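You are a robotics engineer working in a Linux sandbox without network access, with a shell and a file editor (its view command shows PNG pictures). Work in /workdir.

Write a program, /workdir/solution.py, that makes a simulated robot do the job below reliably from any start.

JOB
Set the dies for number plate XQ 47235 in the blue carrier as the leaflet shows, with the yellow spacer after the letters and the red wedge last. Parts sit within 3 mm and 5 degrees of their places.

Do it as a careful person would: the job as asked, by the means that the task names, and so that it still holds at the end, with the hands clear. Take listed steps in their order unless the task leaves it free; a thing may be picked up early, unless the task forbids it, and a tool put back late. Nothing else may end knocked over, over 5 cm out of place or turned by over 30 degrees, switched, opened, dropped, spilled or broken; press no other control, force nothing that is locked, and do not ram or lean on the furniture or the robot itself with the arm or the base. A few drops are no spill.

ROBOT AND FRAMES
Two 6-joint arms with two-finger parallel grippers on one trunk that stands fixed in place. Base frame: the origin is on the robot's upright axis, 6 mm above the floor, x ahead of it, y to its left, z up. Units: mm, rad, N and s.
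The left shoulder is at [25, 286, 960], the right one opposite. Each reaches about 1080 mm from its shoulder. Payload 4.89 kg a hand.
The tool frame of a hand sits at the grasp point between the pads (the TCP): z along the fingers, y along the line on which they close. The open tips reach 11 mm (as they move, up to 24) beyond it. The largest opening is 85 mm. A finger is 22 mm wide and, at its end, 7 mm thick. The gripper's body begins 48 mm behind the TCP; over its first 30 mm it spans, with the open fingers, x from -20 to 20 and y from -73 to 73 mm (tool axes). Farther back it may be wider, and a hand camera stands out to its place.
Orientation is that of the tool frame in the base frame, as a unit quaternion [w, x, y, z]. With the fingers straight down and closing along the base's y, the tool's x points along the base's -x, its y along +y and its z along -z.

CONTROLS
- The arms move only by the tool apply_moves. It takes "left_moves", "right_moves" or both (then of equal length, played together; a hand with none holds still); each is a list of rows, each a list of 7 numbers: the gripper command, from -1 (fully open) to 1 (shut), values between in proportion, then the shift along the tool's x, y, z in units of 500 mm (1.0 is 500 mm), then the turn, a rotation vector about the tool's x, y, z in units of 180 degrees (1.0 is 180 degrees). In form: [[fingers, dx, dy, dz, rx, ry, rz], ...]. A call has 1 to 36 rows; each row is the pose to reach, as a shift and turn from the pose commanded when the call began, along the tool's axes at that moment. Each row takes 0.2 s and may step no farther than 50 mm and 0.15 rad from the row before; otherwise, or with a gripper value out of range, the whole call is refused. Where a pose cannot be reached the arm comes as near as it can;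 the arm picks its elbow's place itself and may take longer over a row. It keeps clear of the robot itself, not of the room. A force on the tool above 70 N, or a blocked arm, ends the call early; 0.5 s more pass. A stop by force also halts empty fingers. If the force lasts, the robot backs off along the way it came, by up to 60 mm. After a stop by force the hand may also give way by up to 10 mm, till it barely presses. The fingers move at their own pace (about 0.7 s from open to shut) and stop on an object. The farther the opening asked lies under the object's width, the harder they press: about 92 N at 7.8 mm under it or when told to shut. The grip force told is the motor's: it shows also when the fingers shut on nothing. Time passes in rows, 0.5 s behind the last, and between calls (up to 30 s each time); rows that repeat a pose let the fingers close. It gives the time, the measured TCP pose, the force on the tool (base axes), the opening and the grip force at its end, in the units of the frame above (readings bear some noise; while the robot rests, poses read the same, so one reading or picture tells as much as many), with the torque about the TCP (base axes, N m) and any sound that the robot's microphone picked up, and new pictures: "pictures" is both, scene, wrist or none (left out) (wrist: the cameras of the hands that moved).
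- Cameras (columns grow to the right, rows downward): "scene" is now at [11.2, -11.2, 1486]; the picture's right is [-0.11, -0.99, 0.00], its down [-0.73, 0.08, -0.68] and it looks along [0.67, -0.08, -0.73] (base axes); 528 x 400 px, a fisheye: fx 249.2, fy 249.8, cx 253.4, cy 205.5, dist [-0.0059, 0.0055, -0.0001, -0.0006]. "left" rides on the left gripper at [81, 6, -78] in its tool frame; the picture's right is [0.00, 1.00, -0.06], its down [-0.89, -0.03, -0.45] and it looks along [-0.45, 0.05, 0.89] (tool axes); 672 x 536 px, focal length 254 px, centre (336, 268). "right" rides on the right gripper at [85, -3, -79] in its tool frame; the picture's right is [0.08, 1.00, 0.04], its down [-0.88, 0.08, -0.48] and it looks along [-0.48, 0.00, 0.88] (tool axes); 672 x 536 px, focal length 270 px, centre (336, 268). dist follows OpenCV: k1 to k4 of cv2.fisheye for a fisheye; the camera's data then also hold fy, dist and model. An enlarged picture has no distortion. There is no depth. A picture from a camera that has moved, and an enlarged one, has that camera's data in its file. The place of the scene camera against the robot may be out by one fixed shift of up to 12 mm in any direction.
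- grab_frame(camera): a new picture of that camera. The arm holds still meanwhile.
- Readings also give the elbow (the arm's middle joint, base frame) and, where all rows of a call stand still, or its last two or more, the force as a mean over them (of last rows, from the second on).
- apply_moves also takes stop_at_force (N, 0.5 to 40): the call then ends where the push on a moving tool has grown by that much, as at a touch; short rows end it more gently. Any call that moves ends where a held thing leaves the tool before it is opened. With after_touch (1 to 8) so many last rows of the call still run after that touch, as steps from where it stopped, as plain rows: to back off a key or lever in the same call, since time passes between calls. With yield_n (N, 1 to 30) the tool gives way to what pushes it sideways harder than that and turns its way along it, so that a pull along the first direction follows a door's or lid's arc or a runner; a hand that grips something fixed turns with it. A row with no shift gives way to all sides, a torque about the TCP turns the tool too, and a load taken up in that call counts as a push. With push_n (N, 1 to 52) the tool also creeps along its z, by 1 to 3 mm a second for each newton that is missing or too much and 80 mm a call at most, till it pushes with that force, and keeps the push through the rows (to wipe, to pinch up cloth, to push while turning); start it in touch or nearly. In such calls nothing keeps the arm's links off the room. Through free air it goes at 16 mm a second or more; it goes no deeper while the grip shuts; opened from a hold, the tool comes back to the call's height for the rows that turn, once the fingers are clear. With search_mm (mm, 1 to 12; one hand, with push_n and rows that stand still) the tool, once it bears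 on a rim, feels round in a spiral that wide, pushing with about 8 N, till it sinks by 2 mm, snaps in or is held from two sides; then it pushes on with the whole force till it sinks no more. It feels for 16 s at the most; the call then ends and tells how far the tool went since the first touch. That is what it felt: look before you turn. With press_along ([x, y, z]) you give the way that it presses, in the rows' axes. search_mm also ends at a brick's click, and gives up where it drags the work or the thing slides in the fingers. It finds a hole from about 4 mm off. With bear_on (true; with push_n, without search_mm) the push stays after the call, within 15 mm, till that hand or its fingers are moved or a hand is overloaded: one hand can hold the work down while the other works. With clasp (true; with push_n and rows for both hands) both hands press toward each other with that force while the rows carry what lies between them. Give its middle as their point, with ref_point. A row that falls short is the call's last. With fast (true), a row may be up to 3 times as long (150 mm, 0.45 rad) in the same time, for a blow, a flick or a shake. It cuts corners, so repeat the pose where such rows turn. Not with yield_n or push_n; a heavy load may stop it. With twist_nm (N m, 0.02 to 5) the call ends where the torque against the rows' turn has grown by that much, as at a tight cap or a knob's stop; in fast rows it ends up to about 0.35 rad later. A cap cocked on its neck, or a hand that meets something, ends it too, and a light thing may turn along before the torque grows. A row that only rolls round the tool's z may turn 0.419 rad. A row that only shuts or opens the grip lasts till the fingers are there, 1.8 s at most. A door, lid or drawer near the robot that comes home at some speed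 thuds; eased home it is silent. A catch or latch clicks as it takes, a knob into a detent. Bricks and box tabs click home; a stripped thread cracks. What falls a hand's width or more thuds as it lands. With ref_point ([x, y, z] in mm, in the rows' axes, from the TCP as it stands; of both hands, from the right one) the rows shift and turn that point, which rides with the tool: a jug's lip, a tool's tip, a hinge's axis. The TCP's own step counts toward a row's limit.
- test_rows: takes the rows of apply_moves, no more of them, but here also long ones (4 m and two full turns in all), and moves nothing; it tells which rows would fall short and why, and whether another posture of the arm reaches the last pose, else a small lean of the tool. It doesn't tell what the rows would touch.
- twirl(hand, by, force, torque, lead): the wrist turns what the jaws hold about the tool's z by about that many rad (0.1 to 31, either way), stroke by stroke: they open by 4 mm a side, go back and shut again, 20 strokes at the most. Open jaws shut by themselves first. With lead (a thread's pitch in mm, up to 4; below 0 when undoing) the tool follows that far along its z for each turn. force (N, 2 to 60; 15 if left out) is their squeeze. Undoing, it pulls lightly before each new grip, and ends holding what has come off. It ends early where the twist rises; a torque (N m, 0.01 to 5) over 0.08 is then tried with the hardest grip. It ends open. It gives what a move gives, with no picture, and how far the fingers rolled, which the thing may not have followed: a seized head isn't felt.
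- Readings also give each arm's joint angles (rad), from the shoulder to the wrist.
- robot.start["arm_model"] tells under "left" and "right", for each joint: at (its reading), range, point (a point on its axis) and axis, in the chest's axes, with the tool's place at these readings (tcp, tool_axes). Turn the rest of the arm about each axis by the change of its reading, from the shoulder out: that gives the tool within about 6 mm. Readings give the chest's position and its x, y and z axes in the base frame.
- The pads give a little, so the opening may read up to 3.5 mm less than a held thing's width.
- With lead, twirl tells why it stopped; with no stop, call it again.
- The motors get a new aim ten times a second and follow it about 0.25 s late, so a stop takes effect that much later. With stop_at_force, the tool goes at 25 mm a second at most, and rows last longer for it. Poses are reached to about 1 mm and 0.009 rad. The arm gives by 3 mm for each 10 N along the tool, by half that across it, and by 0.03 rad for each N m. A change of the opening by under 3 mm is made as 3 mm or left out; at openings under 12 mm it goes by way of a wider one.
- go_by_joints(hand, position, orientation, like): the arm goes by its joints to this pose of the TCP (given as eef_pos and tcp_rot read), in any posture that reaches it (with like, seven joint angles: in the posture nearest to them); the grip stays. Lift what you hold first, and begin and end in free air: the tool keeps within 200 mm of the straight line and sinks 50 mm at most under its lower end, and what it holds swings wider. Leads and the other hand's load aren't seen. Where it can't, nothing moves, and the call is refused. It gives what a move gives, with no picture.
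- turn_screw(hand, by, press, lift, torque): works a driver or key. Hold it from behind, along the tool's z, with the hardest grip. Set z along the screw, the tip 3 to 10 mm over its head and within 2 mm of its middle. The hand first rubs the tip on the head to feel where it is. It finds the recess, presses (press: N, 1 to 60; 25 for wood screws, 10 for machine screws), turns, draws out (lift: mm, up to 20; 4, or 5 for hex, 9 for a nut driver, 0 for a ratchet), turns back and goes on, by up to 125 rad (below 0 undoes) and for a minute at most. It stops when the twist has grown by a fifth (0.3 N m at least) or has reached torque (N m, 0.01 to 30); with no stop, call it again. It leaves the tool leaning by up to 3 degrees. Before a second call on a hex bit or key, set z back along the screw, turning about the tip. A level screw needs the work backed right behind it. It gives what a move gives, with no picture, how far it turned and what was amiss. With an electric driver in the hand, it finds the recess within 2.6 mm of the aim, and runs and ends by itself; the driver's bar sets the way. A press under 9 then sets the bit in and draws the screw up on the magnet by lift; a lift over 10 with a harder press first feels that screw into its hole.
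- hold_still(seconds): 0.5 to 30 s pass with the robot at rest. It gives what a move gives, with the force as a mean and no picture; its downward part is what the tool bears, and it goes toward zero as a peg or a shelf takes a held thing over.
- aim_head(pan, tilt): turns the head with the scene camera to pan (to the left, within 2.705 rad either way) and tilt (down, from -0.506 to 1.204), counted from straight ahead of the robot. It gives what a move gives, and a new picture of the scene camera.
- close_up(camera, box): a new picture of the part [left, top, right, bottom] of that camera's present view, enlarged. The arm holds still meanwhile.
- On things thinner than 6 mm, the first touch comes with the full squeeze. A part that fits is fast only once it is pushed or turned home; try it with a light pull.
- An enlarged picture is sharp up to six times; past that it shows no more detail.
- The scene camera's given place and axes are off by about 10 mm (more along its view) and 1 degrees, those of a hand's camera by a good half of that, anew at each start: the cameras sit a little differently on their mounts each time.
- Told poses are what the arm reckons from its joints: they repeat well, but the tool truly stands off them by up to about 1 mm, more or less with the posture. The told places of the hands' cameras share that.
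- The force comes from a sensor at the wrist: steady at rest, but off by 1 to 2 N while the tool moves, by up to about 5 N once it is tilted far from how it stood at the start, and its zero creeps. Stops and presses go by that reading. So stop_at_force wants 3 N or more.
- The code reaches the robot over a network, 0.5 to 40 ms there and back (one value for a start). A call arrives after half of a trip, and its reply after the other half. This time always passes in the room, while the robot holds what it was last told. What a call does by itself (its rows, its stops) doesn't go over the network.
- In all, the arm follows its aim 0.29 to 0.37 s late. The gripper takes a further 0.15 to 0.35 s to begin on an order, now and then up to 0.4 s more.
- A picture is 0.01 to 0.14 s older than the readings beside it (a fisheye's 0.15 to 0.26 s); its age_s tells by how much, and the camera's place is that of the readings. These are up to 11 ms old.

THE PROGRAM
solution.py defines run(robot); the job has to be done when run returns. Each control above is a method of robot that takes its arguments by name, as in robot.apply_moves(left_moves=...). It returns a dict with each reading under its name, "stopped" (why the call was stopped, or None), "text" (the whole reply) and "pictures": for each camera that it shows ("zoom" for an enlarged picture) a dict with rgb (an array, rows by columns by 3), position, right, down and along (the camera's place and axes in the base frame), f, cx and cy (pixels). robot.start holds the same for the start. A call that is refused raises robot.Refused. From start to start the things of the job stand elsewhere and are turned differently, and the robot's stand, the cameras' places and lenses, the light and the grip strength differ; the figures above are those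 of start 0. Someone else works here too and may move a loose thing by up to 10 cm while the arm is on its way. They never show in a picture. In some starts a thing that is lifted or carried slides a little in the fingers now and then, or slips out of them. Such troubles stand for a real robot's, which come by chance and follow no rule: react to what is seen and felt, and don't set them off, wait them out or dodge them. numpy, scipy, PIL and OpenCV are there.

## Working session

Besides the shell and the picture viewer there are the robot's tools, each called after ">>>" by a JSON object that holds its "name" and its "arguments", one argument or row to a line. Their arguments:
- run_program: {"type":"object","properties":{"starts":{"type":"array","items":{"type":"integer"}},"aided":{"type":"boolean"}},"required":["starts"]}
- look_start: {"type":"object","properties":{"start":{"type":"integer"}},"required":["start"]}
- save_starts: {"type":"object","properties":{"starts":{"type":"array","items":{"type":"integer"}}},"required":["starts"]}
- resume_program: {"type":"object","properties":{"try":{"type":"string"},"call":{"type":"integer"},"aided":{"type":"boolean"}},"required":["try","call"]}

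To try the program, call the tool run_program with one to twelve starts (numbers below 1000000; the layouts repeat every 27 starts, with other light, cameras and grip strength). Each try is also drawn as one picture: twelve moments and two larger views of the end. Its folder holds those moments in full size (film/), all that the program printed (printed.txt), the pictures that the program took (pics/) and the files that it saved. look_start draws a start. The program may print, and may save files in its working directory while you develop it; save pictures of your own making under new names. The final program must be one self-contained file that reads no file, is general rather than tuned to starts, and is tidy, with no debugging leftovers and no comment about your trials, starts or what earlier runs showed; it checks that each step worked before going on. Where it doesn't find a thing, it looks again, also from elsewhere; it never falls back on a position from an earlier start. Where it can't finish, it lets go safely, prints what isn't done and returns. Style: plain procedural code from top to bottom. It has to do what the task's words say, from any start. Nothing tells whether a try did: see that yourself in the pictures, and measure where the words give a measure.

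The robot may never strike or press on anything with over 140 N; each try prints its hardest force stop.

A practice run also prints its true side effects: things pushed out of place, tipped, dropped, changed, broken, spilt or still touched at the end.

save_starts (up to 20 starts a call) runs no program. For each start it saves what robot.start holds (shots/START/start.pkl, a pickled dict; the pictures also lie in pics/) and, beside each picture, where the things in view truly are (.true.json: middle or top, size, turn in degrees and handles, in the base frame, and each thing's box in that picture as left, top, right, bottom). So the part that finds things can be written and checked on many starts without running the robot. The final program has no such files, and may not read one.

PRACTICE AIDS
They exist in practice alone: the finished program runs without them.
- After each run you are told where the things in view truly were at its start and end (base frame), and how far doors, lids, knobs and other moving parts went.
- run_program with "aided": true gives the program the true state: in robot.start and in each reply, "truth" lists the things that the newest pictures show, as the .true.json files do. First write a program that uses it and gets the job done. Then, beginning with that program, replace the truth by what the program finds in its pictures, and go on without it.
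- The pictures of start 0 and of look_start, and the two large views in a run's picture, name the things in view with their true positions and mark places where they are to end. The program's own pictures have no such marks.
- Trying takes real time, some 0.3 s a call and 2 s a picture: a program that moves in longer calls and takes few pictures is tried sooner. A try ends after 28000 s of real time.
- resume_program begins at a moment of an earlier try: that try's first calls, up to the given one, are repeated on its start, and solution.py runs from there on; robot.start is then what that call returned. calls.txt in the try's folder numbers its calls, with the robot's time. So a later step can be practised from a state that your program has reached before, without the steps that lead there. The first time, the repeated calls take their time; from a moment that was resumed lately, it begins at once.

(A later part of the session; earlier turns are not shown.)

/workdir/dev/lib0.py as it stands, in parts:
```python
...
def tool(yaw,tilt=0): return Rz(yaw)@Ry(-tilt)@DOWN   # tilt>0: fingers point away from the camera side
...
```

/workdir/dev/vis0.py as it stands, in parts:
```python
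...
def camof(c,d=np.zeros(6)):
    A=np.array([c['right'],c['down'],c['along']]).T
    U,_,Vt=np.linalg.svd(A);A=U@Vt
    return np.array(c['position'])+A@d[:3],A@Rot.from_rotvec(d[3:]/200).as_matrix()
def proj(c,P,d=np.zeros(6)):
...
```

View /workdir/pics/m1.png

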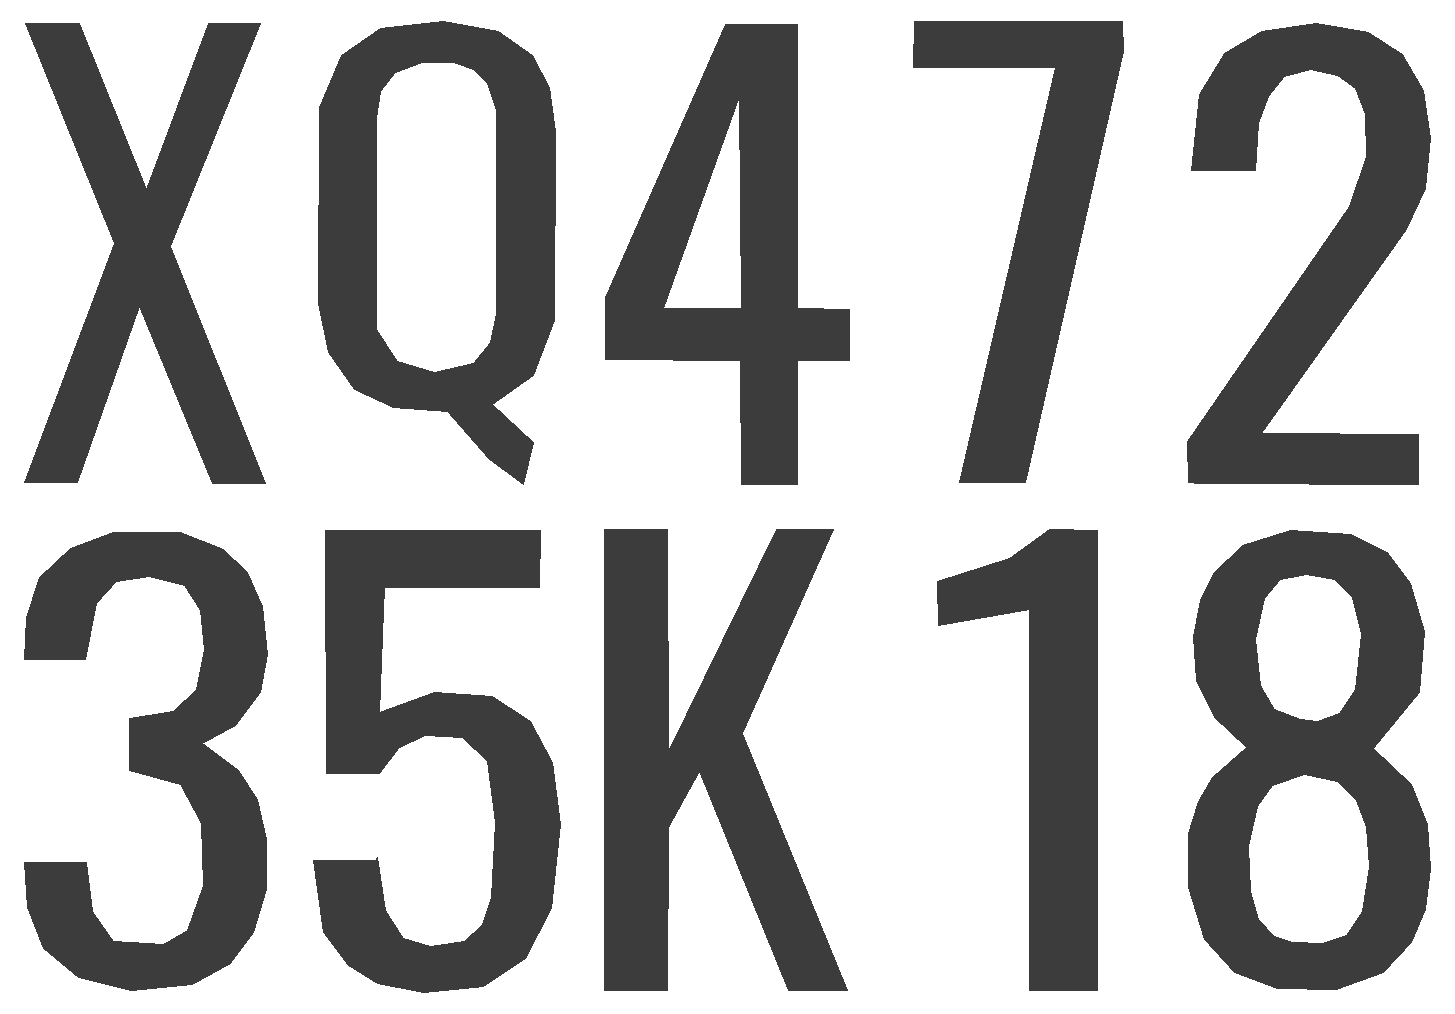

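```bash
cd /workdir; python3 - <<'EOF'
import pickle,textwrap,numpy as np
G=pickle.load(open('dev/glyphs2.pkl','rb'))
L=['# Outlines of the raised signs, as x,y corners in tenths of a mm; "|" begins a hole.','SIGNS = {']
for g,ps in G.items():
    s=' | '.join(' '.join('%d,%d'%(round(a*10),round(b*10)) for a,b in p) for p in ps)
    w=textwrap.wrap(s,100)
    for i,l in enumerate(w):
        L.append(('    "%s": '%g if i==0 else ' '*9)+'"'+l+('",' if i==len(w)-1 else ' "'))
L.append('}')
open('dev/signs.txt','w').write('\n'.join(L)+'\n')
EOF
cat > dev/p1.py <<'EOF'
"""Set the dies of number plate XQ 47235, the spacer and the wedge in the blue carrier.

Both hand cameras are first trued up on the carrier's white rim. Then each part, in the leaflet's order, is
found by its shape, gripped by its ends, measured in the fingers, lowered into the pocket and checked there.
A part that no hand can take straight to its place is first set down on a free spot of the pan.

Poses are 4 x 4 matrices in the base frame, in mm and rad. A part's frame lies in the middle of its top face,
x along its width and y up its sign. The carrier's lies in the middle of its rim's top, x towards the wedge.
"""
from itertools import product

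import cv2
import numpy as np
from scipy.ndimage import gaussian_filter1d, map_coordinates
from scipy.optimize import least_squares
from scipy.spatial.transform import Rotation

ORDER = ["X", "Q", "spacer", "4", "7", "2", "3", "5", "wedge"]
EITHER_WAY = ("spacer", "wedge")

# Proportions of the things. One common factor, job["size"], is measured and scales them all.
WIDTH, LENGTH, HEIGHT = 31.1, 52.8, 18.1
FACE = (15.28, 26.13)                   # half sides of a die's top, less its rounded edges
RELIEF = 2.6                            # height of a sign
RINGS = (12.74, 10.87, 9.38)            # the spacer's rings: place, outer and inner radius
HANDLE = (6.0, 18.2, 15.6)              # the wedge's handle: half sides and height
RIM, POCKET, PLATE = (147.8, 33.4), (141.2, 26.8), (154.5, 49.0)    # half sides
POCKET_DEPTH, CARRIER_HEIGHT = 6.8, 19.9
PITCH = 31.35
PAN_RIM = 8.0

@@SIGNS@@
# The arm: upper arm and forearm together, sideways offset of the wrist, its last link, and the tool.
ARM, WRIST_OFFSET, WRIST_LINK, TOOL = 817.0, 134.0, 100.0, 242.0
MAX_ROLL = np.radians(171)
MAX_OPENING, FINGER_HALF_WIDTH = 85.0, 11.0
SIDE = {"left": 1, "right": -1}
DOWN = np.diag([-1.0, 1.0, -1.0, 1.0])

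# How far a fit may plausibly stray from its guess, along and about the thing's own axes.
LEVEL = (5, 5, 3, 0.004, 0.004, 0.1)
LOOSE = (5, 5, 5, 0.1, 0.1, 0.1)
IN_PLANE = (3, 3, 0.01, 1e-4, 1e-4, 0.03)
GRIPPED = (5, 1, 3, 0.004, 0.15, 0.01)


# ---------------------------------------------------------------- geometry

def frame(shift=(0, 0, 0), turn=(0, 0, 0)):
    pose = np.eye(4)
    pose[:3, :3] = cv2.Rodrigues(np.array(turn, float))[0]
    pose[:3, 3] = shift
    return pose


def level(position, yaw):
    return frame(position, (0, 0, yaw))


def raised(pose, height):
    return frame((0, 0, height)) @ pose


def yaw_of(pose):
    return np.arctan2(pose[1, 0], pose[0, 0])


def wrapped(angle):
    return (angle + np.pi) % (2 * np.pi) - np.pi


def placed(pose, points):
    return np.asarray(points) @ pose[:3, :3].T + pose[:3, 3]


def local(pose, points):
    return (np.asarray(points) - pose[:3, 3]) @ pose[:3, :3]


def offset(origin, pose):
    """The shift and the rotation vector that lead from origin to pose, in origin's axes."""
    step = np.linalg.inv(origin) @ pose
    return step[:3, 3], Rotation.from_matrix(step[:3, :3]).as_rotvec()


def box(pose, half, low, high):
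    """An upright box in a thing's frame, as its middle's pose and its half sides."""
    return pose @ frame((0, 0, (low + high) / 2)), np.array([half[0], half[1], (high - low) / 2])


def corners(solid):
    return placed(solid[0], np.array(list(product((-1, 1), repeat=3))) * solid[1])


def part_boxes(name, pose, size):
    boxes = [box(pose, (WIDTH / 2 * size, LENGTH / 2 * size), -HEIGHT * size, 0)]
    if name == "wedge":
        boxes.append(box(pose, np.multiply(HANDLE, size), 0, HANDLE[2] * size))
    elif name != "spacer":
        boxes.append(box(pose, (12 * size, 23 * size), 0, RELIEF * size))
    return boxes


def wall_boxes(pose, inner, outer, low, high):
    """The four walls of a rectangular rim."""
    middle, thick = np.add(outer, inner) / 2, np.subtract(outer, inner) / 2
    return ([box(pose @ frame((sign * middle[0], 0, 0)), (thick[0], outer[1]), low, high) for sign in (1, -1)]
            + [box(pose @ frame((0, sign * middle[1], 0)), (outer[0], thick[1]), low, high) for sign in (1, -1)])


def clearance(points, boxes):
    """The least distance from the points to the boxes; below 0 where a point is inside one."""
    least = np.inf
    for pose, half in boxes:
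        beyond = np.abs(local(pose, points)) - half
        least = min(least, (np.linalg.norm(np.maximum(beyond, 0), axis=1) + np.minimum(beyond.max(1), 0)).min())
    return least


def hidden(points, eye, boxes):
    """Which points have a box between them and the eye."""
    blocked = np.zeros(len(points), bool)
    for pose, half in boxes:
        start = local(pose, points)
        way = local(pose, eye) - start + 1e-9
        first, second = (-half + 0.3 - start) / way, (half - 0.3 - start) / way
        enter, leave = np.minimum(first, second).max(1), np.maximum(first, second).min(1)
        blocked |= (enter < leave) & (leave > 0)
    return blocked


def rectangle(half):
    return np.array([(1, 1), (-1, 1), (-1, -1), (1, -1)]) * half[:2]


def outlines(name):
    """The dark marks on a part's top, as polygons that have the dark on their left."""
    if name == "spacer":
        angles = np.linspace(0, 2 * np.pi, 36, endpoint=False)
        circle = np.c_[np.cos(angles), np.sin(angles)]
        return [ring + (0, y) for y in (RINGS[0], -RINGS[0]) for ring in (circle * RINGS[1], circle[::-1] * RINGS[2])]
    return [np.array([corner.split(",") for corner in loop.split()], float) / 10 for loop in SIGNS[name].split("|")]


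def along(polygon, step, height=0.0):
    """Points along a polygon's sides, and the outward normals there."""
    points, normals = [], []
    for start, end in zip(polygon, np.roll(polygon, -1, axis=0)):
        length = np.linalg.norm(end - start)
        count = int(np.ceil(length / step))
        points += [(*(start + (end - start) * (k + 0.5) / count), height) for k in range(count)]
        normals += [((end - start)[1] / length, (start - end)[0] / length, 0)] * count
    return np.array(points), np.array(normals)


EOF
cat > dev/p2.py <<'EOF'
# ---------------------------------------------------------------- pictures

def camera_pose(picture):
    pose = frame(picture["position"])
    pose[:3, :3] = Rotation.from_matrix(np.column_stack([picture[k] for k in ("right", "down", "along")])).as_matrix()
    return pose


def make_view(picture, hand, bias):
    told = camera_pose(picture)
    return {"hand": hand, "told": told, "pose": told @ frame(bias[:3], bias[3:]), "f": picture["f"],
            "centre": np.array([picture["cx"], picture["cy"]]), "rgb": np.asarray(picture["rgb"], np.float32)}


def project(view, points):
    seen = local(view["pose"], points)
    return seen[..., :2] / np.maximum(seen[..., 2:], 1) * view["f"] + view["centre"]


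def in_picture(view, pixels):
    return ((pixels > 1) & (pixels < np.array(view["rgb"].shape[1::-1]) - 2)).all(-1)


def flatten(view, plane, half, grain):
    """The picture redrawn on a plane at grain mm a pixel (x to the right, y downward), and where it is valid."""
    x, y = np.meshgrid(*[np.arange(-round(h / grain), round(h / grain) + 1) * grain for h in half])
    pixels = project(view, placed(plane, np.dstack([x, y, 0 * x]))).astype(np.float32)
    shrink = grain * view["f"] / local(view["pose"], plane[:3, 3])[2]
    smooth = cv2.GaussianBlur(view["rgb"], (0, 0), max(0.4 * shrink, 0.3))
    return cv2.remap(smooth, pixels, None, cv2.INTER_LINEAR, borderMode=cv2.BORDER_REPLICATE), in_picture(view, pixels)


def flat_point(plane, image, pixel, grain):
    """Where a pixel (column, row) of a flattened picture lies."""
    return placed(plane, [*((np.array(pixel) - (np.array(image.shape[1::-1]) - 1) / 2) * grain), 0])


def drawn(polygons, shape, grain, yaw=0.0, shift=(0, 0)):
    """Polygons (mm) filled with 1 on a ground of 0, laid out like a flattened picture."""
    fine = np.zeros((shape[0] * 4, shape[1] * 4), np.uint8)
    turn, middle = level((0, 0, 0), yaw)[:2, :2], (np.array(fine.shape[::-1]) - 1) / 2
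    cv2.fillPoly(fine, [np.int32(np.round(((p @ turn.T + shift) / grain * 4 + middle) * 16)) for p in polygons], 255,
                 shift=4)
    return cv2.resize(fine, shape[1::-1], interpolation=cv2.INTER_AREA).astype(np.float32) / 255


def redness(rgb):
    red, green, blue = np.moveaxis(rgb, -1, 0)
    return np.clip((red - green - 1.5 * np.maximum(green - blue, 0)) / (red + 30), 0, 0.35)


def correlation(first, second):
    first, second = first - first.mean(), second - second.mean()
    return (first * second).sum() / np.sqrt((first ** 2).sum() * (second ** 2).sum() + 1e-9)


# ---------------------------------------------------------------- fitting a shape to a picture

def edges(name, eye):
    """A thing's edges as the eye sees them: points, normals, and +1 or -1 where it gets lighter or darker."""
    if name == "carrier":
        points, normals = along(rectangle(RIM), 2.5)
        return points, normals, -np.ones(len(points))
    if name == "wedge":
        body = rectangle((WIDTH / 2, LENGTH / 2))
        points, normals = map(np.vstack, zip(along(body, 1), along(rectangle(HANDLE), 1.5, HANDLE[2])))
        return points, normals, np.zeros(len(points))
    points, normals = map(np.vstack, zip(*[along(loop, 1.2) for loop in outlines(name)]))
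    if name != "spacer":
        points[((eye - points) * normals).sum(1) < 0, 2] = RELIEF
    face, outward = along(rectangle(FACE), 1.5)
    return np.vstack([points, face]), np.vstack([normals, outward]), np.r_[np.ones(len(points)), -np.ones(len(face))]


def trace(view, name, pose, size, span, boxes=()):
    """Look for each visible edge point within span mm of where the pose puts it."""
    eye = view["pose"][:3, 3]
    points, normals, polarity = edges(name, local(pose, eye) / size)
    world, outward = placed(pose, points * size), normals @ pose[:3, :3].T
    pixels = project(view, world)
    tangent = project(view, world + np.cross(outward, pose[:3, 2])) - pixels
    across = tangent[:, ::-1] * (1, -1) / (np.linalg.norm(tangent, axis=1, keepdims=True) + 1e-9)
    across *= np.sign(((project(view, world + outward) - pixels) * across).sum(1, keepdims=True))
    zoom = view["f"] / np.maximum(local(view["pose"], world)[:, 2], 1)
    steps = np.linspace(-span, span, 41)
    rays = pixels[:, None] + (steps * zoom[:, None])[..., None] * across[:, None]
    own = part_boxes(name, pose, size) if name == "wedge" else []
    visible = in_picture(view, rays).all(1) & ~hidden(world, eye, [*boxes, *own])
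    blur = max(1.5, 0.6 / np.median(zoom) / (steps[1] - steps[0]))
    channels = {"carrier": [0], "wedge": [0, 1, 2]}.get(name, [1])
    slopes = np.array([gaussian_filter1d(map_coordinates(view["rgb"][..., c], (rays[..., 1], rays[..., 0]), order=1),
                                         blur, axis=1, order=1) for c in channels]) * blur * 2.5
    contrast = np.linalg.norm(slopes, axis=0) if name == "wedge" else slopes[0] * polarity[:, None]
    peak = contrast[:, 1:-1].argmax(1) + 1
    before, best, after = (contrast[np.arange(len(peak)), peak + k] for k in (-1, 0, 1))
    found = visible & (best > 12) & (best >= np.maximum(before, after))
    where = steps[peak] + (steps[1] - steps[0]) * 0.5 * (before - after) / np.minimum(before - 2 * best + after, -1e-6)
    return {"points": points[found], "pixels": (pixels + (where * zoom)[:, None] * across)[found],
            "across": (across / zoom[:, None])[found], "visible": visible.sum()}


def misfit(view, match, pose, size):
    """How far (mm) each traced edge point lies from where the pose puts it."""
    return ((project(view, placed(pose, match["points"] * size)) - match["pixels"]) * match["across"]).sum(1)


def fit(view, name, guess, size, slack, boxes=(), spans=(3, 1.5, 0.9)):
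    """The pose near the guess that suits the picture best, and the share of the visible edges that bear it out."""
    change, slack, pose = np.zeros(6), np.array(slack), guess

    def changed(values):
        return guess @ frame(values[:3] * slack[:3], values[3:] * slack[3:])

    for span in spans:
        match = trace(view, name, pose, size, span, boxes)
        if len(match["points"]) < 25:
            return guess, 0.0
        change = least_squares(lambda values: np.r_[misfit(view, match, changed(values), size), 0.15 * values],
                               change, loss="cauchy", f_scale=span / 5, max_nfev=12).x
        pose = changed(change)
    return pose, (np.abs(misfit(view, match, pose, size)) < 0.4).sum() / match["visible"]


def likeness(view, name, pose, size):
    """The correlation of the picture with what the part would look like at this pose."""
    eye = local(pose, view["pose"][:3, 3])
    if name == "wedge":
        flat, valid = flatten(view, pose, (45, 55), 0.7)
        shape = np.zeros(valid.shape, np.float32)
        for solid in part_boxes(name, np.eye(4), size):
            points = corners(solid)
            shadow = eye[:2] + (points[:, :2] - eye[:2]) * eye[2] / (eye[2] - points[:, 2:])
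            shape = np.maximum(shape, drawn([cv2.convexHull(np.float32(shadow))[:, 0]], valid.shape, 0.7))
        valid &= cv2.dilate(shape, np.ones((15, 15))) > 0
        return correlation(redness(flat)[valid], shape[valid]) if valid.sum() > 3000 else 0.0
    flat, valid = flatten(view, pose, np.multiply(FACE, size) - 1, 0.5)
    heights = [0] if name == "spacer" else [0, RELIEF * size / 2, RELIEF * size]
    marks = [loop * size for loop in outlines(name)]
    dark = np.max([drawn(marks, valid.shape, 0.5, shift=-eye[:2] / eye[2] * h) for h in heights], axis=0)
    seen, dark = (cv2.GaussianBlur(image, (0, 0), 1.2) for image in (flat[..., 1], dark))
    return correlation(seen[valid], -dark[valid]) if valid.mean() > 0.8 else 0.0


def best_fit(view, name, guesses, size, slack, boxes=()):
    """Fit a part from each guess until one is beyond doubt. Gives the best pose and its merit (1 at the most)."""
    best = (guesses[0], 0.0)
    for guess in guesses:
        pose, share = fit(view, name, guess, size, slack, boxes)
        merit = min(likeness(view, name, pose, size), share + 0.3)
        best = max(best, (pose, merit), key=lambda result: result[1])
        if merit > 0.9 and share > 0.75:
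            break
    return best


# ---------------------------------------------------------------- finding things in a picture

def spot_carrier(view, plane, half, yaws, scales):
    """Search a level plane for the white rim. Gives the pose at which a rim of size 1 would look like that."""
    grain = 2.0
    flat, valid = flatten(view, plane, half, grain)
    ridges = np.minimum(cv2.morphologyEx(flat[..., 0], cv2.MORPH_TOPHAT, np.ones((9, 9))), 70) * valid
    best = (-np.inf,)
    for yaw, scale in product(yaws, scales):
        reach = np.abs(rectangle(RIM) @ level((0, 0, 0), yaw)[:2, :2].T).max(0) * scale + 12
        shape = tuple(2 * np.int32(reach[::-1] / grain) + 1)
        ring = drawn([rectangle(RIM) * scale, rectangle(POCKET) * scale], shape, grain, yaw)
        pattern = cv2.GaussianBlur(ring, (0, 0), 0.7) - cv2.GaussianBlur(ring, (0, 0), 3.5)
        _, score, _, corner = cv2.minMaxLoc(cv2.matchTemplate(ridges, pattern / ring.sum(), cv2.TM_CCORR))
        if score > best[0]:
            best = (score, np.add(corner, np.array(shape[::-1]) // 2), yaw, scale)
    _, pixel, yaw, scale = best
    eye = view["pose"][:3, 3]
    return level(eye + (flat_point(plane, flat, pixel, grain) - eye) / scale, yaw_of(plane) + yaw)


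def spot_signs(view, plane, half, size):
    """Search a level plane for dies and the spacer. Gives, for each spot, its likeliest names and poses."""
    grain, shape = 1.3, (49, 49)
    flat, valid = flatten(view, plane, np.add(half, 32), grain)
    grey = cv2.GaussianBlur(flat[..., 1], (0, 0), 0.7) - 128
    names, yaws = [*SIGNS, "spacer"], np.radians(np.arange(0, 360, 10))
    marks = [[loop * size for loop in outlines(name)] for name in names]
    scores = np.zeros((2 * len(names), *(np.subtract(grey.shape, 48))), np.float32)
    turns = np.zeros_like(scores)
    for yaw in yaws:
        face = drawn([rectangle(FACE) * size * 0.96], shape, grain, yaw)
        total, squares = (cv2.matchTemplate(image, face, cv2.TM_CCORR) for image in (grey, grey ** 2))
        spread = np.sqrt(np.maximum(squares - total ** 2 / face.sum(), 0) + 30 * face.sum())
        for index, loops in enumerate(marks):
            light = -cv2.GaussianBlur(drawn(loops, shape, grain, yaw), (0, 0), 0.9)
            light -= (light * face).sum() / face.sum()
            score = cv2.matchTemplate(grey, light * face / np.sqrt((light ** 2 * face).sum()), cv2.TM_CCORR) / spread
            layer = 2 * index + int(yaw >= np.pi)
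            turns[layer][score > scores[layer]] = yaw
            scores[layer] = np.maximum(scores[layer], score)
    top, spots = scores.max(0) * valid[24:-24, 24:-24], []
    while top.max() > 0.55 and len(spots) < 20:
        row, column = np.unravel_index(top.argmax(), top.shape)
        cv2.circle(top, (int(column), int(row)), int(26 / grain), 0, -1)
        corner = np.maximum((row - 3, column - 3), 0)
        near = scores[:, corner[0]:row + 4, corner[1]:column + 4]
        spots.append([])
        for layer in np.argsort(-near.max((1, 2)))[:3]:
            at = corner + np.unravel_index(near[layer].argmax(), near[layer].shape)
            pose = level(flat_point(plane, top, at[::-1], grain), yaw_of(plane) + turns[layer][tuple(at)])
            spots[-1].append((names[layer // 2], [pose]))
    return spots


def spot_wedge(view, plane, half, size):
    """Search a level plane for red patches of the wedge's size. Gives them as spot_signs does."""
    flat, valid = flatten(view, plane, np.add(half, 40), 1.0)
    red = redness(flat) * valid
    _, _, stats, middles = cv2.connectedComponentsWithStats(np.uint8(red > 0.2))
    spots = []
    for area, middle in zip(stats[1:, cv2.CC_STAT_AREA], middles[1:]):
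        if 1000 < area < 6000:
            poses = [level(flat_point(plane, flat, middle, 1.0), yaw) for yaw in np.radians(np.arange(0, 180, 10))]
            spots.append([("wedge", sorted(poses, key=lambda pose: -likeness(view, "wedge", pose, size))[:4])])
    return spots


def find_parts(view, plane, half, size):
    """The parts that lie face up near a level plane, as (name, pose, merit)."""
    found = []
    for spot in spot_signs(view, plane, half, size) + spot_wedge(view, plane, half, size):
        fits = [(name, *best_fit(view, name, guesses, size, (5, 5, 10, 0.004, 0.004, 0.1))) for name, guesses in spot]
        found.append(max(fits, key=lambda result: result[2]))
    return [result for result in found if result[2] > 0.5]


EOF
cat > dev/build.py <<'EOF'
import sys
src=''.join(open(f'/workdir/dev/p{k}.py').read() for k in sys.argv[1]).replace('@@SIGNS@@',open('/workdir/dev/signs.txt').read())
for extra in sys.argv[3:]: src+='\n\n'+open(extra).read()
open(sys.argv[2],'w').write(src)
EOF
python3 dev/build.py 12 dev/sol.py
cat > dev/t1.py <<'EOF'
import sys,pickle,time;sys.path.insert(0,'dev')
from sol import *
import sol
D=pickle.load(open('runs/005_start0/D.pkl','rb'))
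x=np.load('dev/x0.npy'); poses=pickle.load(open('dev/poses0.pkl','rb'))
def bias(c):
    d=(x[6:12] if c['hand']=='left' else x[12:18]).copy(); d[3:]/=200; return d
names={'X':'letter x die','Q':'letter q die','4':'figure four die','7':'figure seven die','2':'figure two die','3':'figure three die','5':'figure five die','K':'letter k die','1':'figure one die','8':'figure eight die','spacer':'seal spacer','wedge':'locking wedge'}
np.set_printoptions(suppress=True,precision=2)
for g,n in names.items():
    for c,y in zip([c for c in D if c['name']==n],poses[n]):
        v=make_view(c,c['hand'],bias(c)); G=level(y[:3],y[3]); t=time.time()
        p,sh=fit(v,g,G@frame((1.5,-1.5,1),(0,0,0.04)),1,LOOSE); o=offset(G,p)
        print(g,o[0],np.degrees(o[1]),'z %.2f'%p[2,3],'share %.2f like %.2f'%(sh,likeness(v,g,p,1)),'%.2fs'%(time.time()-t), 'flip %.2f'%fit(v,g,p@level((0,0,0),np.pi),1,LOOSE)[1])
for c in [c for c in D if c['name']=='carrier_full'][:3]:
    v=make_view(c,c['hand'],bias(c));t=time.time()
    for r in find_parts(v,level((800,50,757),0),(170,380),1): print(r[0],r[1][:3,3],np.degrees(yaw_of(r[1])).round(1),round(r[2],2))
    print(time.time()-t)
EOF
python3 dev/t1.py
```

```text
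X [0.03 0.06 0.38] [-1.5  -1.06  0.07] z 758.57 share 1.00 like 0.99 0.03s flip 0.89
X [-0.31 -0.01 -0.51] [ 0.25  0.05 -0.12] z 757.68 share 0.99 like 0.98 0.02s flip 0.73
X [ 0.    0.05 -0.03] [-0.01  0.18 -0.02] z 758.16 share 0.99 like 0.97 0.02s flip 0.80
Q [ 0.02 -0.03  0.02] [ 0.32 -0.21 -0.01] z 757.54 share 1.00 like 0.96 0.02s flip 0.55
Q [ 0.15 -0.14  0.39] [-0.11  0.12  0.05] z 757.91 share 1.00 like 0.96 0.02s flip 0.59
Q [-0.2  -0.13 -0.21] [-0.33 -0.03  0.27] z 757.31 share 0.99 like 0.96 0.02s flip 0.59
4 [-0.   -0.05  0.34] [-0.01 -0.62 -0.04] z 757.96 share 1.00 like 0.98 0.02s flip 0.39
4 [-0.08 -0.15  0.34] [ 0.02 -0.24 -0.04] z 757.96 share 0.98 like 0.98 0.02s flip 0.42
4 [-0.33  0.32 -0.39] [-0.15  0.4   0.18] z 757.23 share 0.96 like 0.96 0.02s flip 0.43
7 [0.02 0.01 0.37] [0.16 0.9  0.01] z 757.57 share 1.00 like 0.98 0.02s flip 0.51
7 [0.22 0.29 0.77] [ 0.18 -0.31  0.  ] z 757.97 share 1.00 like 0.98 0.02s flip 0.54
7 [ 0.28 -0.34 -0.4 ] [ 0.01 -0.49  0.06] z 756.80 share 0.99 like 0.97 0.02s flip 0.54
2 [-0.01  0.05  0.26] [-1.14  0.03 -0.  ] z 753.31 share 1.00 like 0.98 0.02s flip 0.44
2 [-0.3   0.19 -0.61] [ 0.3   0.19 -0.13] z 752.43 share 0.99 like 0.97 0.02s flip 0.49
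2 [-0.06 -0.18  0.19] [-0.23  0.24 -0.1 ] z 753.23 share 0.98 like 0.97 0.02s flip 0.49
3 [0.07 0.14 0.65] [ 0.9  -0.34 -0.09] z 758.79 share 1.00 like 0.99 0.02s flip 0.79
3 [ 0.13 -0.05 -0.22] [0.02 0.04 0.  ] z 757.92 share 0.99 like 0.98 0.02s flip 0.78
3 [0.09 0.28 0.29] [ 0.12 -0.07 -0.05] z 758.43 share 0.98 like 0.96 0.02s flip 0.79
5 [ 0.07 -0.2   0.65] [-0.54 -0.2   0.04] z 758.05 share 0.99 like 0.98 0.02s flip 0.52
5 [-0.23 -0.19  0.56] [ 0.01 -0.17 -0.04] z 757.96 share 0.98 like 0.96 0.02s flip 0.60
5 [ 0.12 -0.4   0.38] [ 0.    0.35 -0.03] z 757.77 share 0.98 like 0.96 0.02s flip 0.55
K [-0.02 -0.02  0.55] [-0.57  0.57  0.  ] z 757.98 share 1.00 like 0.98 0.02s flip 0.41
K [-0.12 -0.04  0.26] [ 0.09 -0.13  0.03] z 757.68 share 0.98 like 0.95 0.02s flip 0.48
K [-0.04 -0.26  0.24] [0.25 0.23 0.03] z 757.67 share 0.97 like 0.98 0.02s flip 0.47
1 [ 0.03  0.02 -0.03] [-0.42  0.85 -0.  ] z 757.83 share 1.00 like 0.98 0.02s flip 0.51
1 [ 0.09 -0.03 -0.12] [ 0.17 -0.24  0.1 ] z 757.75 share 1.00 like 0.96 0.02s flip 0.55
1 [ 0.05  0.15 -0.18] [0.22 0.21 0.07] z 757.69 share 1.00 like 0.99 0.02s flip 0.57
8 [-0.    0.02  0.47] [-1.51 -0.87  0.02] z 758.83 share 1.00 like 0.99 0.02s flip 0.59
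8 [-0.32  0.08 -0.54] [ 0.03  0.06 -0.03] z 757.82 share 1.00 like 0.97 0.02s flip 0.62
8 [ 0.02  0.04 -0.02] [-0.08  0.09  0.02] z 758.33 share 0.97 like 0.96 0.02s flip 0.60
spacer [ 0.08 -0.09  0.8 ] [ 0.53 -0.01 -0.18] z 758.08 share 0.95 like 1.00 0.02s flip 0.95
spacer [-0.04  0.45  1.37] [0.96 0.07 0.12] z 758.65 share 0.99 like 0.99 0.02s flip 0.99
spacer [0.01 0.03 0.52] [ 0.34 -0.21 -0.32] z 757.81 share 0.91 like 0.99 0.02s flip 0.91
wedge [ 0.05 -0.04  0.22] [ 0.93  1.15 -0.09] z 751.98 share 0.86 like 1.00 0.02s flip 0.86
wedge [0.8  0.13 1.5 ] [ 1.3  -1.38 -0.65] z 753.27 share 0.78 like 0.89 0.03s flip 0.83
wedge [ 1.57 -1.73  2.13] [-1.52 -1.54  0.9 ] z 753.90 share 0.99 like 0.90 0.02s flip 0.98
Q [863.08 135.02 758.47] 141.9 0.97
4 [845.48 376.08 759.13] -141.2 0.96
1 [777.17 292.22 757.9 ] -83.6 0.98
5 [879.17  32.42 759.54] -114.5 0.98
K [694.63 283.34 757.52] -83.8 0.97
8 [ 827.12 -145.45  756.84] -83.2 0.95
1 [939.22  34.51 758.97] 5.8 0.76
1 [905.15 272.46 766.34] 7.7 0.77
1 [901.57 441.08 750.64] 8.8 0.78
1 [905.5  242.39 769.48] 8.8 0.78
1 [931.78 102.17 758.75] 5.9 0.76
1 [904.62 346.73 758.31] 7.5 0.74
1 [906.56 311.79 760.44] 6.2 0.75
7 [719.67 -24.05 755.95] 19.3 0.5
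1 [940.07  70.33 753.99] 6.1 0.75
1 [ 964.07 -177.89  757.69] 6.0 0.73
1 [947.45 -22.47 757.05] 4.5 0.73
1 [918.88 134.78 768.12] 6.0 0.75
1 [976.42   4.88 749.98] 4.4 0.78
1 [893.31 394.03 764.5 ] 7.0 0.75
1.924283742904663
Q [864.03 134.93 757.49] 142.0 0.96
5 [880.22  31.72 758.13] -114.6 0.98
K [695.05 281.97 758.22] -83.7 0.95
1 [730.31 177.86 816.16] -9.3 0.65
1 [929.46 149.63 752.73] 5.7 0.82
1 [907.58 170.83 769.01] 5.7 0.82
7 [901.03 418.08 757.31] -159.4 0.7
1 [921.47 109.06 763.12] 5.9 0.79
1 [902.16 265.22 764.78] 6.2 0.79
1 [911.51 345.32 749.64] 10.0 0.75
1 [912.81  -5.29 781.08] 21.1 0.77
1 [714.03 -26.14 799.5 ] 6.5 0.59
1 [773.02 167.41 755.05] 6.5 0.75
7 [941.93 -43.35 761.4 ] 20.6 0.72
1 [909.04 196.9  765.33] 5.7 0.79
1 [919.13 228.64 753.88] 6.0 0.79
1 [906.66 364.98 751.9 ] 9.2 0.75
1 [916.05 306.58 755.63] -174.5 0.77
1 [961.72   2.8  759.3 ] 6.4 0.75
2.046287775039673
4 [846.27 374.9  758.65] -140.8 0.95
1 [777.94 291.86 757.54] -83.7 0.96
Q [863.96 134.85 757.76] 141.9 0.98
7 [743.66 376.63 760.1 ] 43.7 0.96
5 [881.06  32.05 757.21] -114.4 0.99
K [695.68 281.35 758.67] -83.7 0.96
1 [989.49  55.11 735.23] 8.1 0.78
4 [998.82 108.63 724.26] 7.9 0.6
1 [958.84 244.76 769.88] -41.1 0.81
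7 [938.65 218.74 769.92] -30.3 0.71
7 [1066.56  226.27  654.21] 16.6 0.62
7 [933.38 171.9  751.22] 19.3 0.68
4 [723.38 -20.63 784.16] 6.1 0.56
1 [928.15 138.45 759.79] 5.6 0.74
4 [975.62 127.25 747.96] 3.0 0.52
1 [942.37  69.55 751.67] 6.5 0.67
7 [953.23   8.1  755.1 ] -160.9 0.64
1 [951.38  35.88 745.79] 6.2 0.67
1 [929.58 112.96 761.34] 5.8 0.73
1 [939.6  542.15 696.32] 18.2 0.62
2.034891128540039
```

```bash
cd /workdir; ls; ls dev; cat dev/build.py; cat dev/p1.py
```

```text
dev
pics
runs
shots
solution.py
start0
survey.py
ba0.py
ba1.py
ba2.py
ba3.py
build.py
glyphs.pkl
glyphs.py
glyphs2.pkl
lib0.py
mont.py
p1.py
p2.py
poses0.pkl
refine_glyphs.py
signs.txt
sol.py
t1.py
vis0.py
x0.npy
import sys
src=''.join(open(f'/workdir/dev/p{k}.py').read() for k in sys.argv[1]).replace('@@SIGNS@@',open('/workdir/dev/signs.txt').read())
for extra in sys.argv[3:]: src+='\n\n'+open(extra).read()
open(sys.argv[2],'w').write(src)
"""Set the dies of number plate XQ 47235, the spacer and the wedge in the blue carrier.

Both hand cameras are first trued up on the carrier's white rim. Then each part, in the leaflet's order, is
found by its shape, gripped by its ends, measured in the fingers, lowered into the pocket and checked there.
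A part that no hand can take straight to its place is first set down on a free spot of the pan.

Poses are 4 x 4 matrices in the base frame, in mm and rad. A part's frame lies in the middle of its top face,
x along its width and y up its sign. The carrier's lies in the middle of its rim's top, x towards the wedge.
"""
from itertools import product

import cv2
import numpy as np
from scipy.ndimage import gaussian_filter1d, map_coordinates
from scipy.optimize import least_squares
from scipy.spatial.transform import Rotation

ORDER = ["X", "Q", "spacer", "4", "7", "2", "3", "5", "wedge"]
EITHER_WAY = ("spacer", "wedge")

# Proportions of the things. One common factor, job["size"], is measured and scales them all.
WIDTH, LENGTH, HEIGHT = 31.1, 52.8, 18.1
FACE = (15.28, 26.13)                   # half sides of a die's top, less its rounded edges
RELIEF = 2.6                            # height of a sign
RINGS = (12.74, 10.87, 9.38)            # the spacer's rings: place, outer and inner radius
HANDLE = (6.0, 18.2, 15.6)              # the wedge's handle: half sides and height
RIM, POCKET, PLATE = (147.8, 33.4), (141.2, 26.8), (154.5, 49.0)    # half sides
POCKET_DEPTH, CARRIER_HEIGHT = 6.8, 19.9
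PITCH = 31.35
PAN_RIM = 8.0

@@SIGNS@@
# The arm: upper arm and forearm together, sideways offset of the wrist, its last link, and the tool.
ARM, WRIST_OFFSET, WRIST_LINK, TOOL = 817.0, 134.0, 100.0, 242.0
MAX_ROLL = np.radians(171)
MAX_OPENING, FINGER_HALF_WIDTH = 85.0, 11.0
SIDE = {"left": 1, "right": -1}
DOWN = np.diag([-1.0, 1.0, -1.0, 1.0])

# How far a fit may plausibly stray from its guess, along and about the thing's own axes.
LEVEL = (5, 5, 3, 0.004, 0.004, 0.1)
LOOSE = (5, 5, 5, 0.1, 0.1, 0.1)
IN_PLANE = (3, 3, 0.01, 1e-4, 1e-4, 0.03)
GRIPPED = (5, 1, 3, 0.004, 0.15, 0.01)


# ---------------------------------------------------------------- geometry

def frame(shift=(0, 0, 0), turn=(0, 0, 0)):
    pose = np.eye(4)
    pose[:3, :3] = cv2.Rodrigues(np.array(turn, float))[0]
    pose[:3, 3] = shift
    return pose


def level(position, yaw):
    return frame(position, (0, 0, yaw))


def raised(pose, height):
    return frame((0, 0, height)) @ pose


def yaw_of(pose):
    return np.arctan2(pose[1, 0], pose[0, 0])


def wrapped(angle):
    return (angle + np.pi) % (2 * np.pi) - np.pi


def placed(pose, points):
    return np.asarray(points) @ pose[:3, :3].T + pose[:3, 3]


def local(pose, points):
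    return (np.asarray(points) - pose[:3, 3]) @ pose[:3, :3]


def offset(origin, pose):
    """The shift and the rotation vector that lead from origin to pose, in origin's axes."""
    step = np.linalg.inv(origin) @ pose
    return step[:3, 3], Rotation.from_matrix(step[:3, :3]).as_rotvec()


def box(pose, half, low, high):
    """An upright box in a thing's frame, as its middle's pose and its half sides."""
    return pose @ frame((0, 0, (low + high) / 2)), np.array([half[0], half[1], (high - low) / 2])


def corners(solid):
    return placed(solid[0], np.array(list(product((-1, 1), repeat=3))) * solid[1])


def part_boxes(name, pose, size):
    boxes = [box(pose, (WIDTH / 2 * size, LENGTH / 2 * size), -HEIGHT * size, 0)]
    if name == "wedge":
        boxes.append(box(pose, np.multiply(HANDLE, size), 0, HANDLE[2] * size))
    elif name != "spacer":
        boxes.append(box(pose, (12 * size, 23 * size), 0, RELIEF * size))
    return boxes


def wall_boxes(pose, inner, outer, low, high):
    """The four walls of a rectangular rim."""
    middle, thick = np.add(outer, inner) / 2, np.subtract(outer, inner) / 2
    return ([box(pose @ frame((sign * middle[0], 0, 0)), (thick[0], outer[1]), low, high) for sign in (1, -1)]
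            + [box(pose @ frame((0, sign * middle[1], 0)), (outer[0], thick[1]), low, high) for sign in (1, -1)])


def clearance(points, boxes):
    """The least distance from the points to the boxes; below 0 where a point is inside one."""
    least = np.inf
    for pose, half in boxes:
        beyond = np.abs(local(pose, points)) - half
        least = min(least, (np.linalg.norm(np.maximum(beyond, 0), axis=1) + np.minimum(beyond.max(1), 0)).min())
    return least


def hidden(points, eye, boxes):
    """Which points have a box between them and the eye."""
    blocked = np.zeros(len(points), bool)
    for pose, half in boxes:
        start = local(pose, points)
        way = local(pose, eye) - start + 1e-9
        first, second = (-half + 0.3 - start) / way, (half - 0.3 - start) / way
        enter, leave = np.minimum(first, second).max(1), np.maximum(first, second).min(1)
        blocked |= (enter < leave) & (leave > 0)
    return blocked


def rectangle(half):
    return np.array([(1, 1), (-1, 1), (-1, -1), (1, -1)]) * half[:2]


def outlines(name):
    """The dark marks on a part's top, as polygons that have the dark on their left."""
    if name == "spacer":
        angles = np.linspace(0, 2 * np.pi, 36, endpoint=False)
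        circle = np.c_[np.cos(angles), np.sin(angles)]
        return [ring + (0, y) for y in (RINGS[0], -RINGS[0]) for ring in (circle * RINGS[1], circle[::-1] * RINGS[2])]
    return [np.array([corner.split(",") for corner in loop.split()], float) / 10 for loop in SIGNS[name].split("|")]


def along(polygon, step, height=0.0):
    """Points along a polygon's sides, and the outward normals there."""
    points, normals = [], []
    for start, end in zip(polygon, np.roll(polygon, -1, axis=0)):
        length = np.linalg.norm(end - start)
        count = int(np.ceil(length / step))
        points += [(*(start + (end - start) * (k + 0.5) / count), height) for k in range(count)]
        normals += [((end - start)[1] / length, (start - end)[0] / length, 0)] * count
    return np.array(points), np.array(normals)
```

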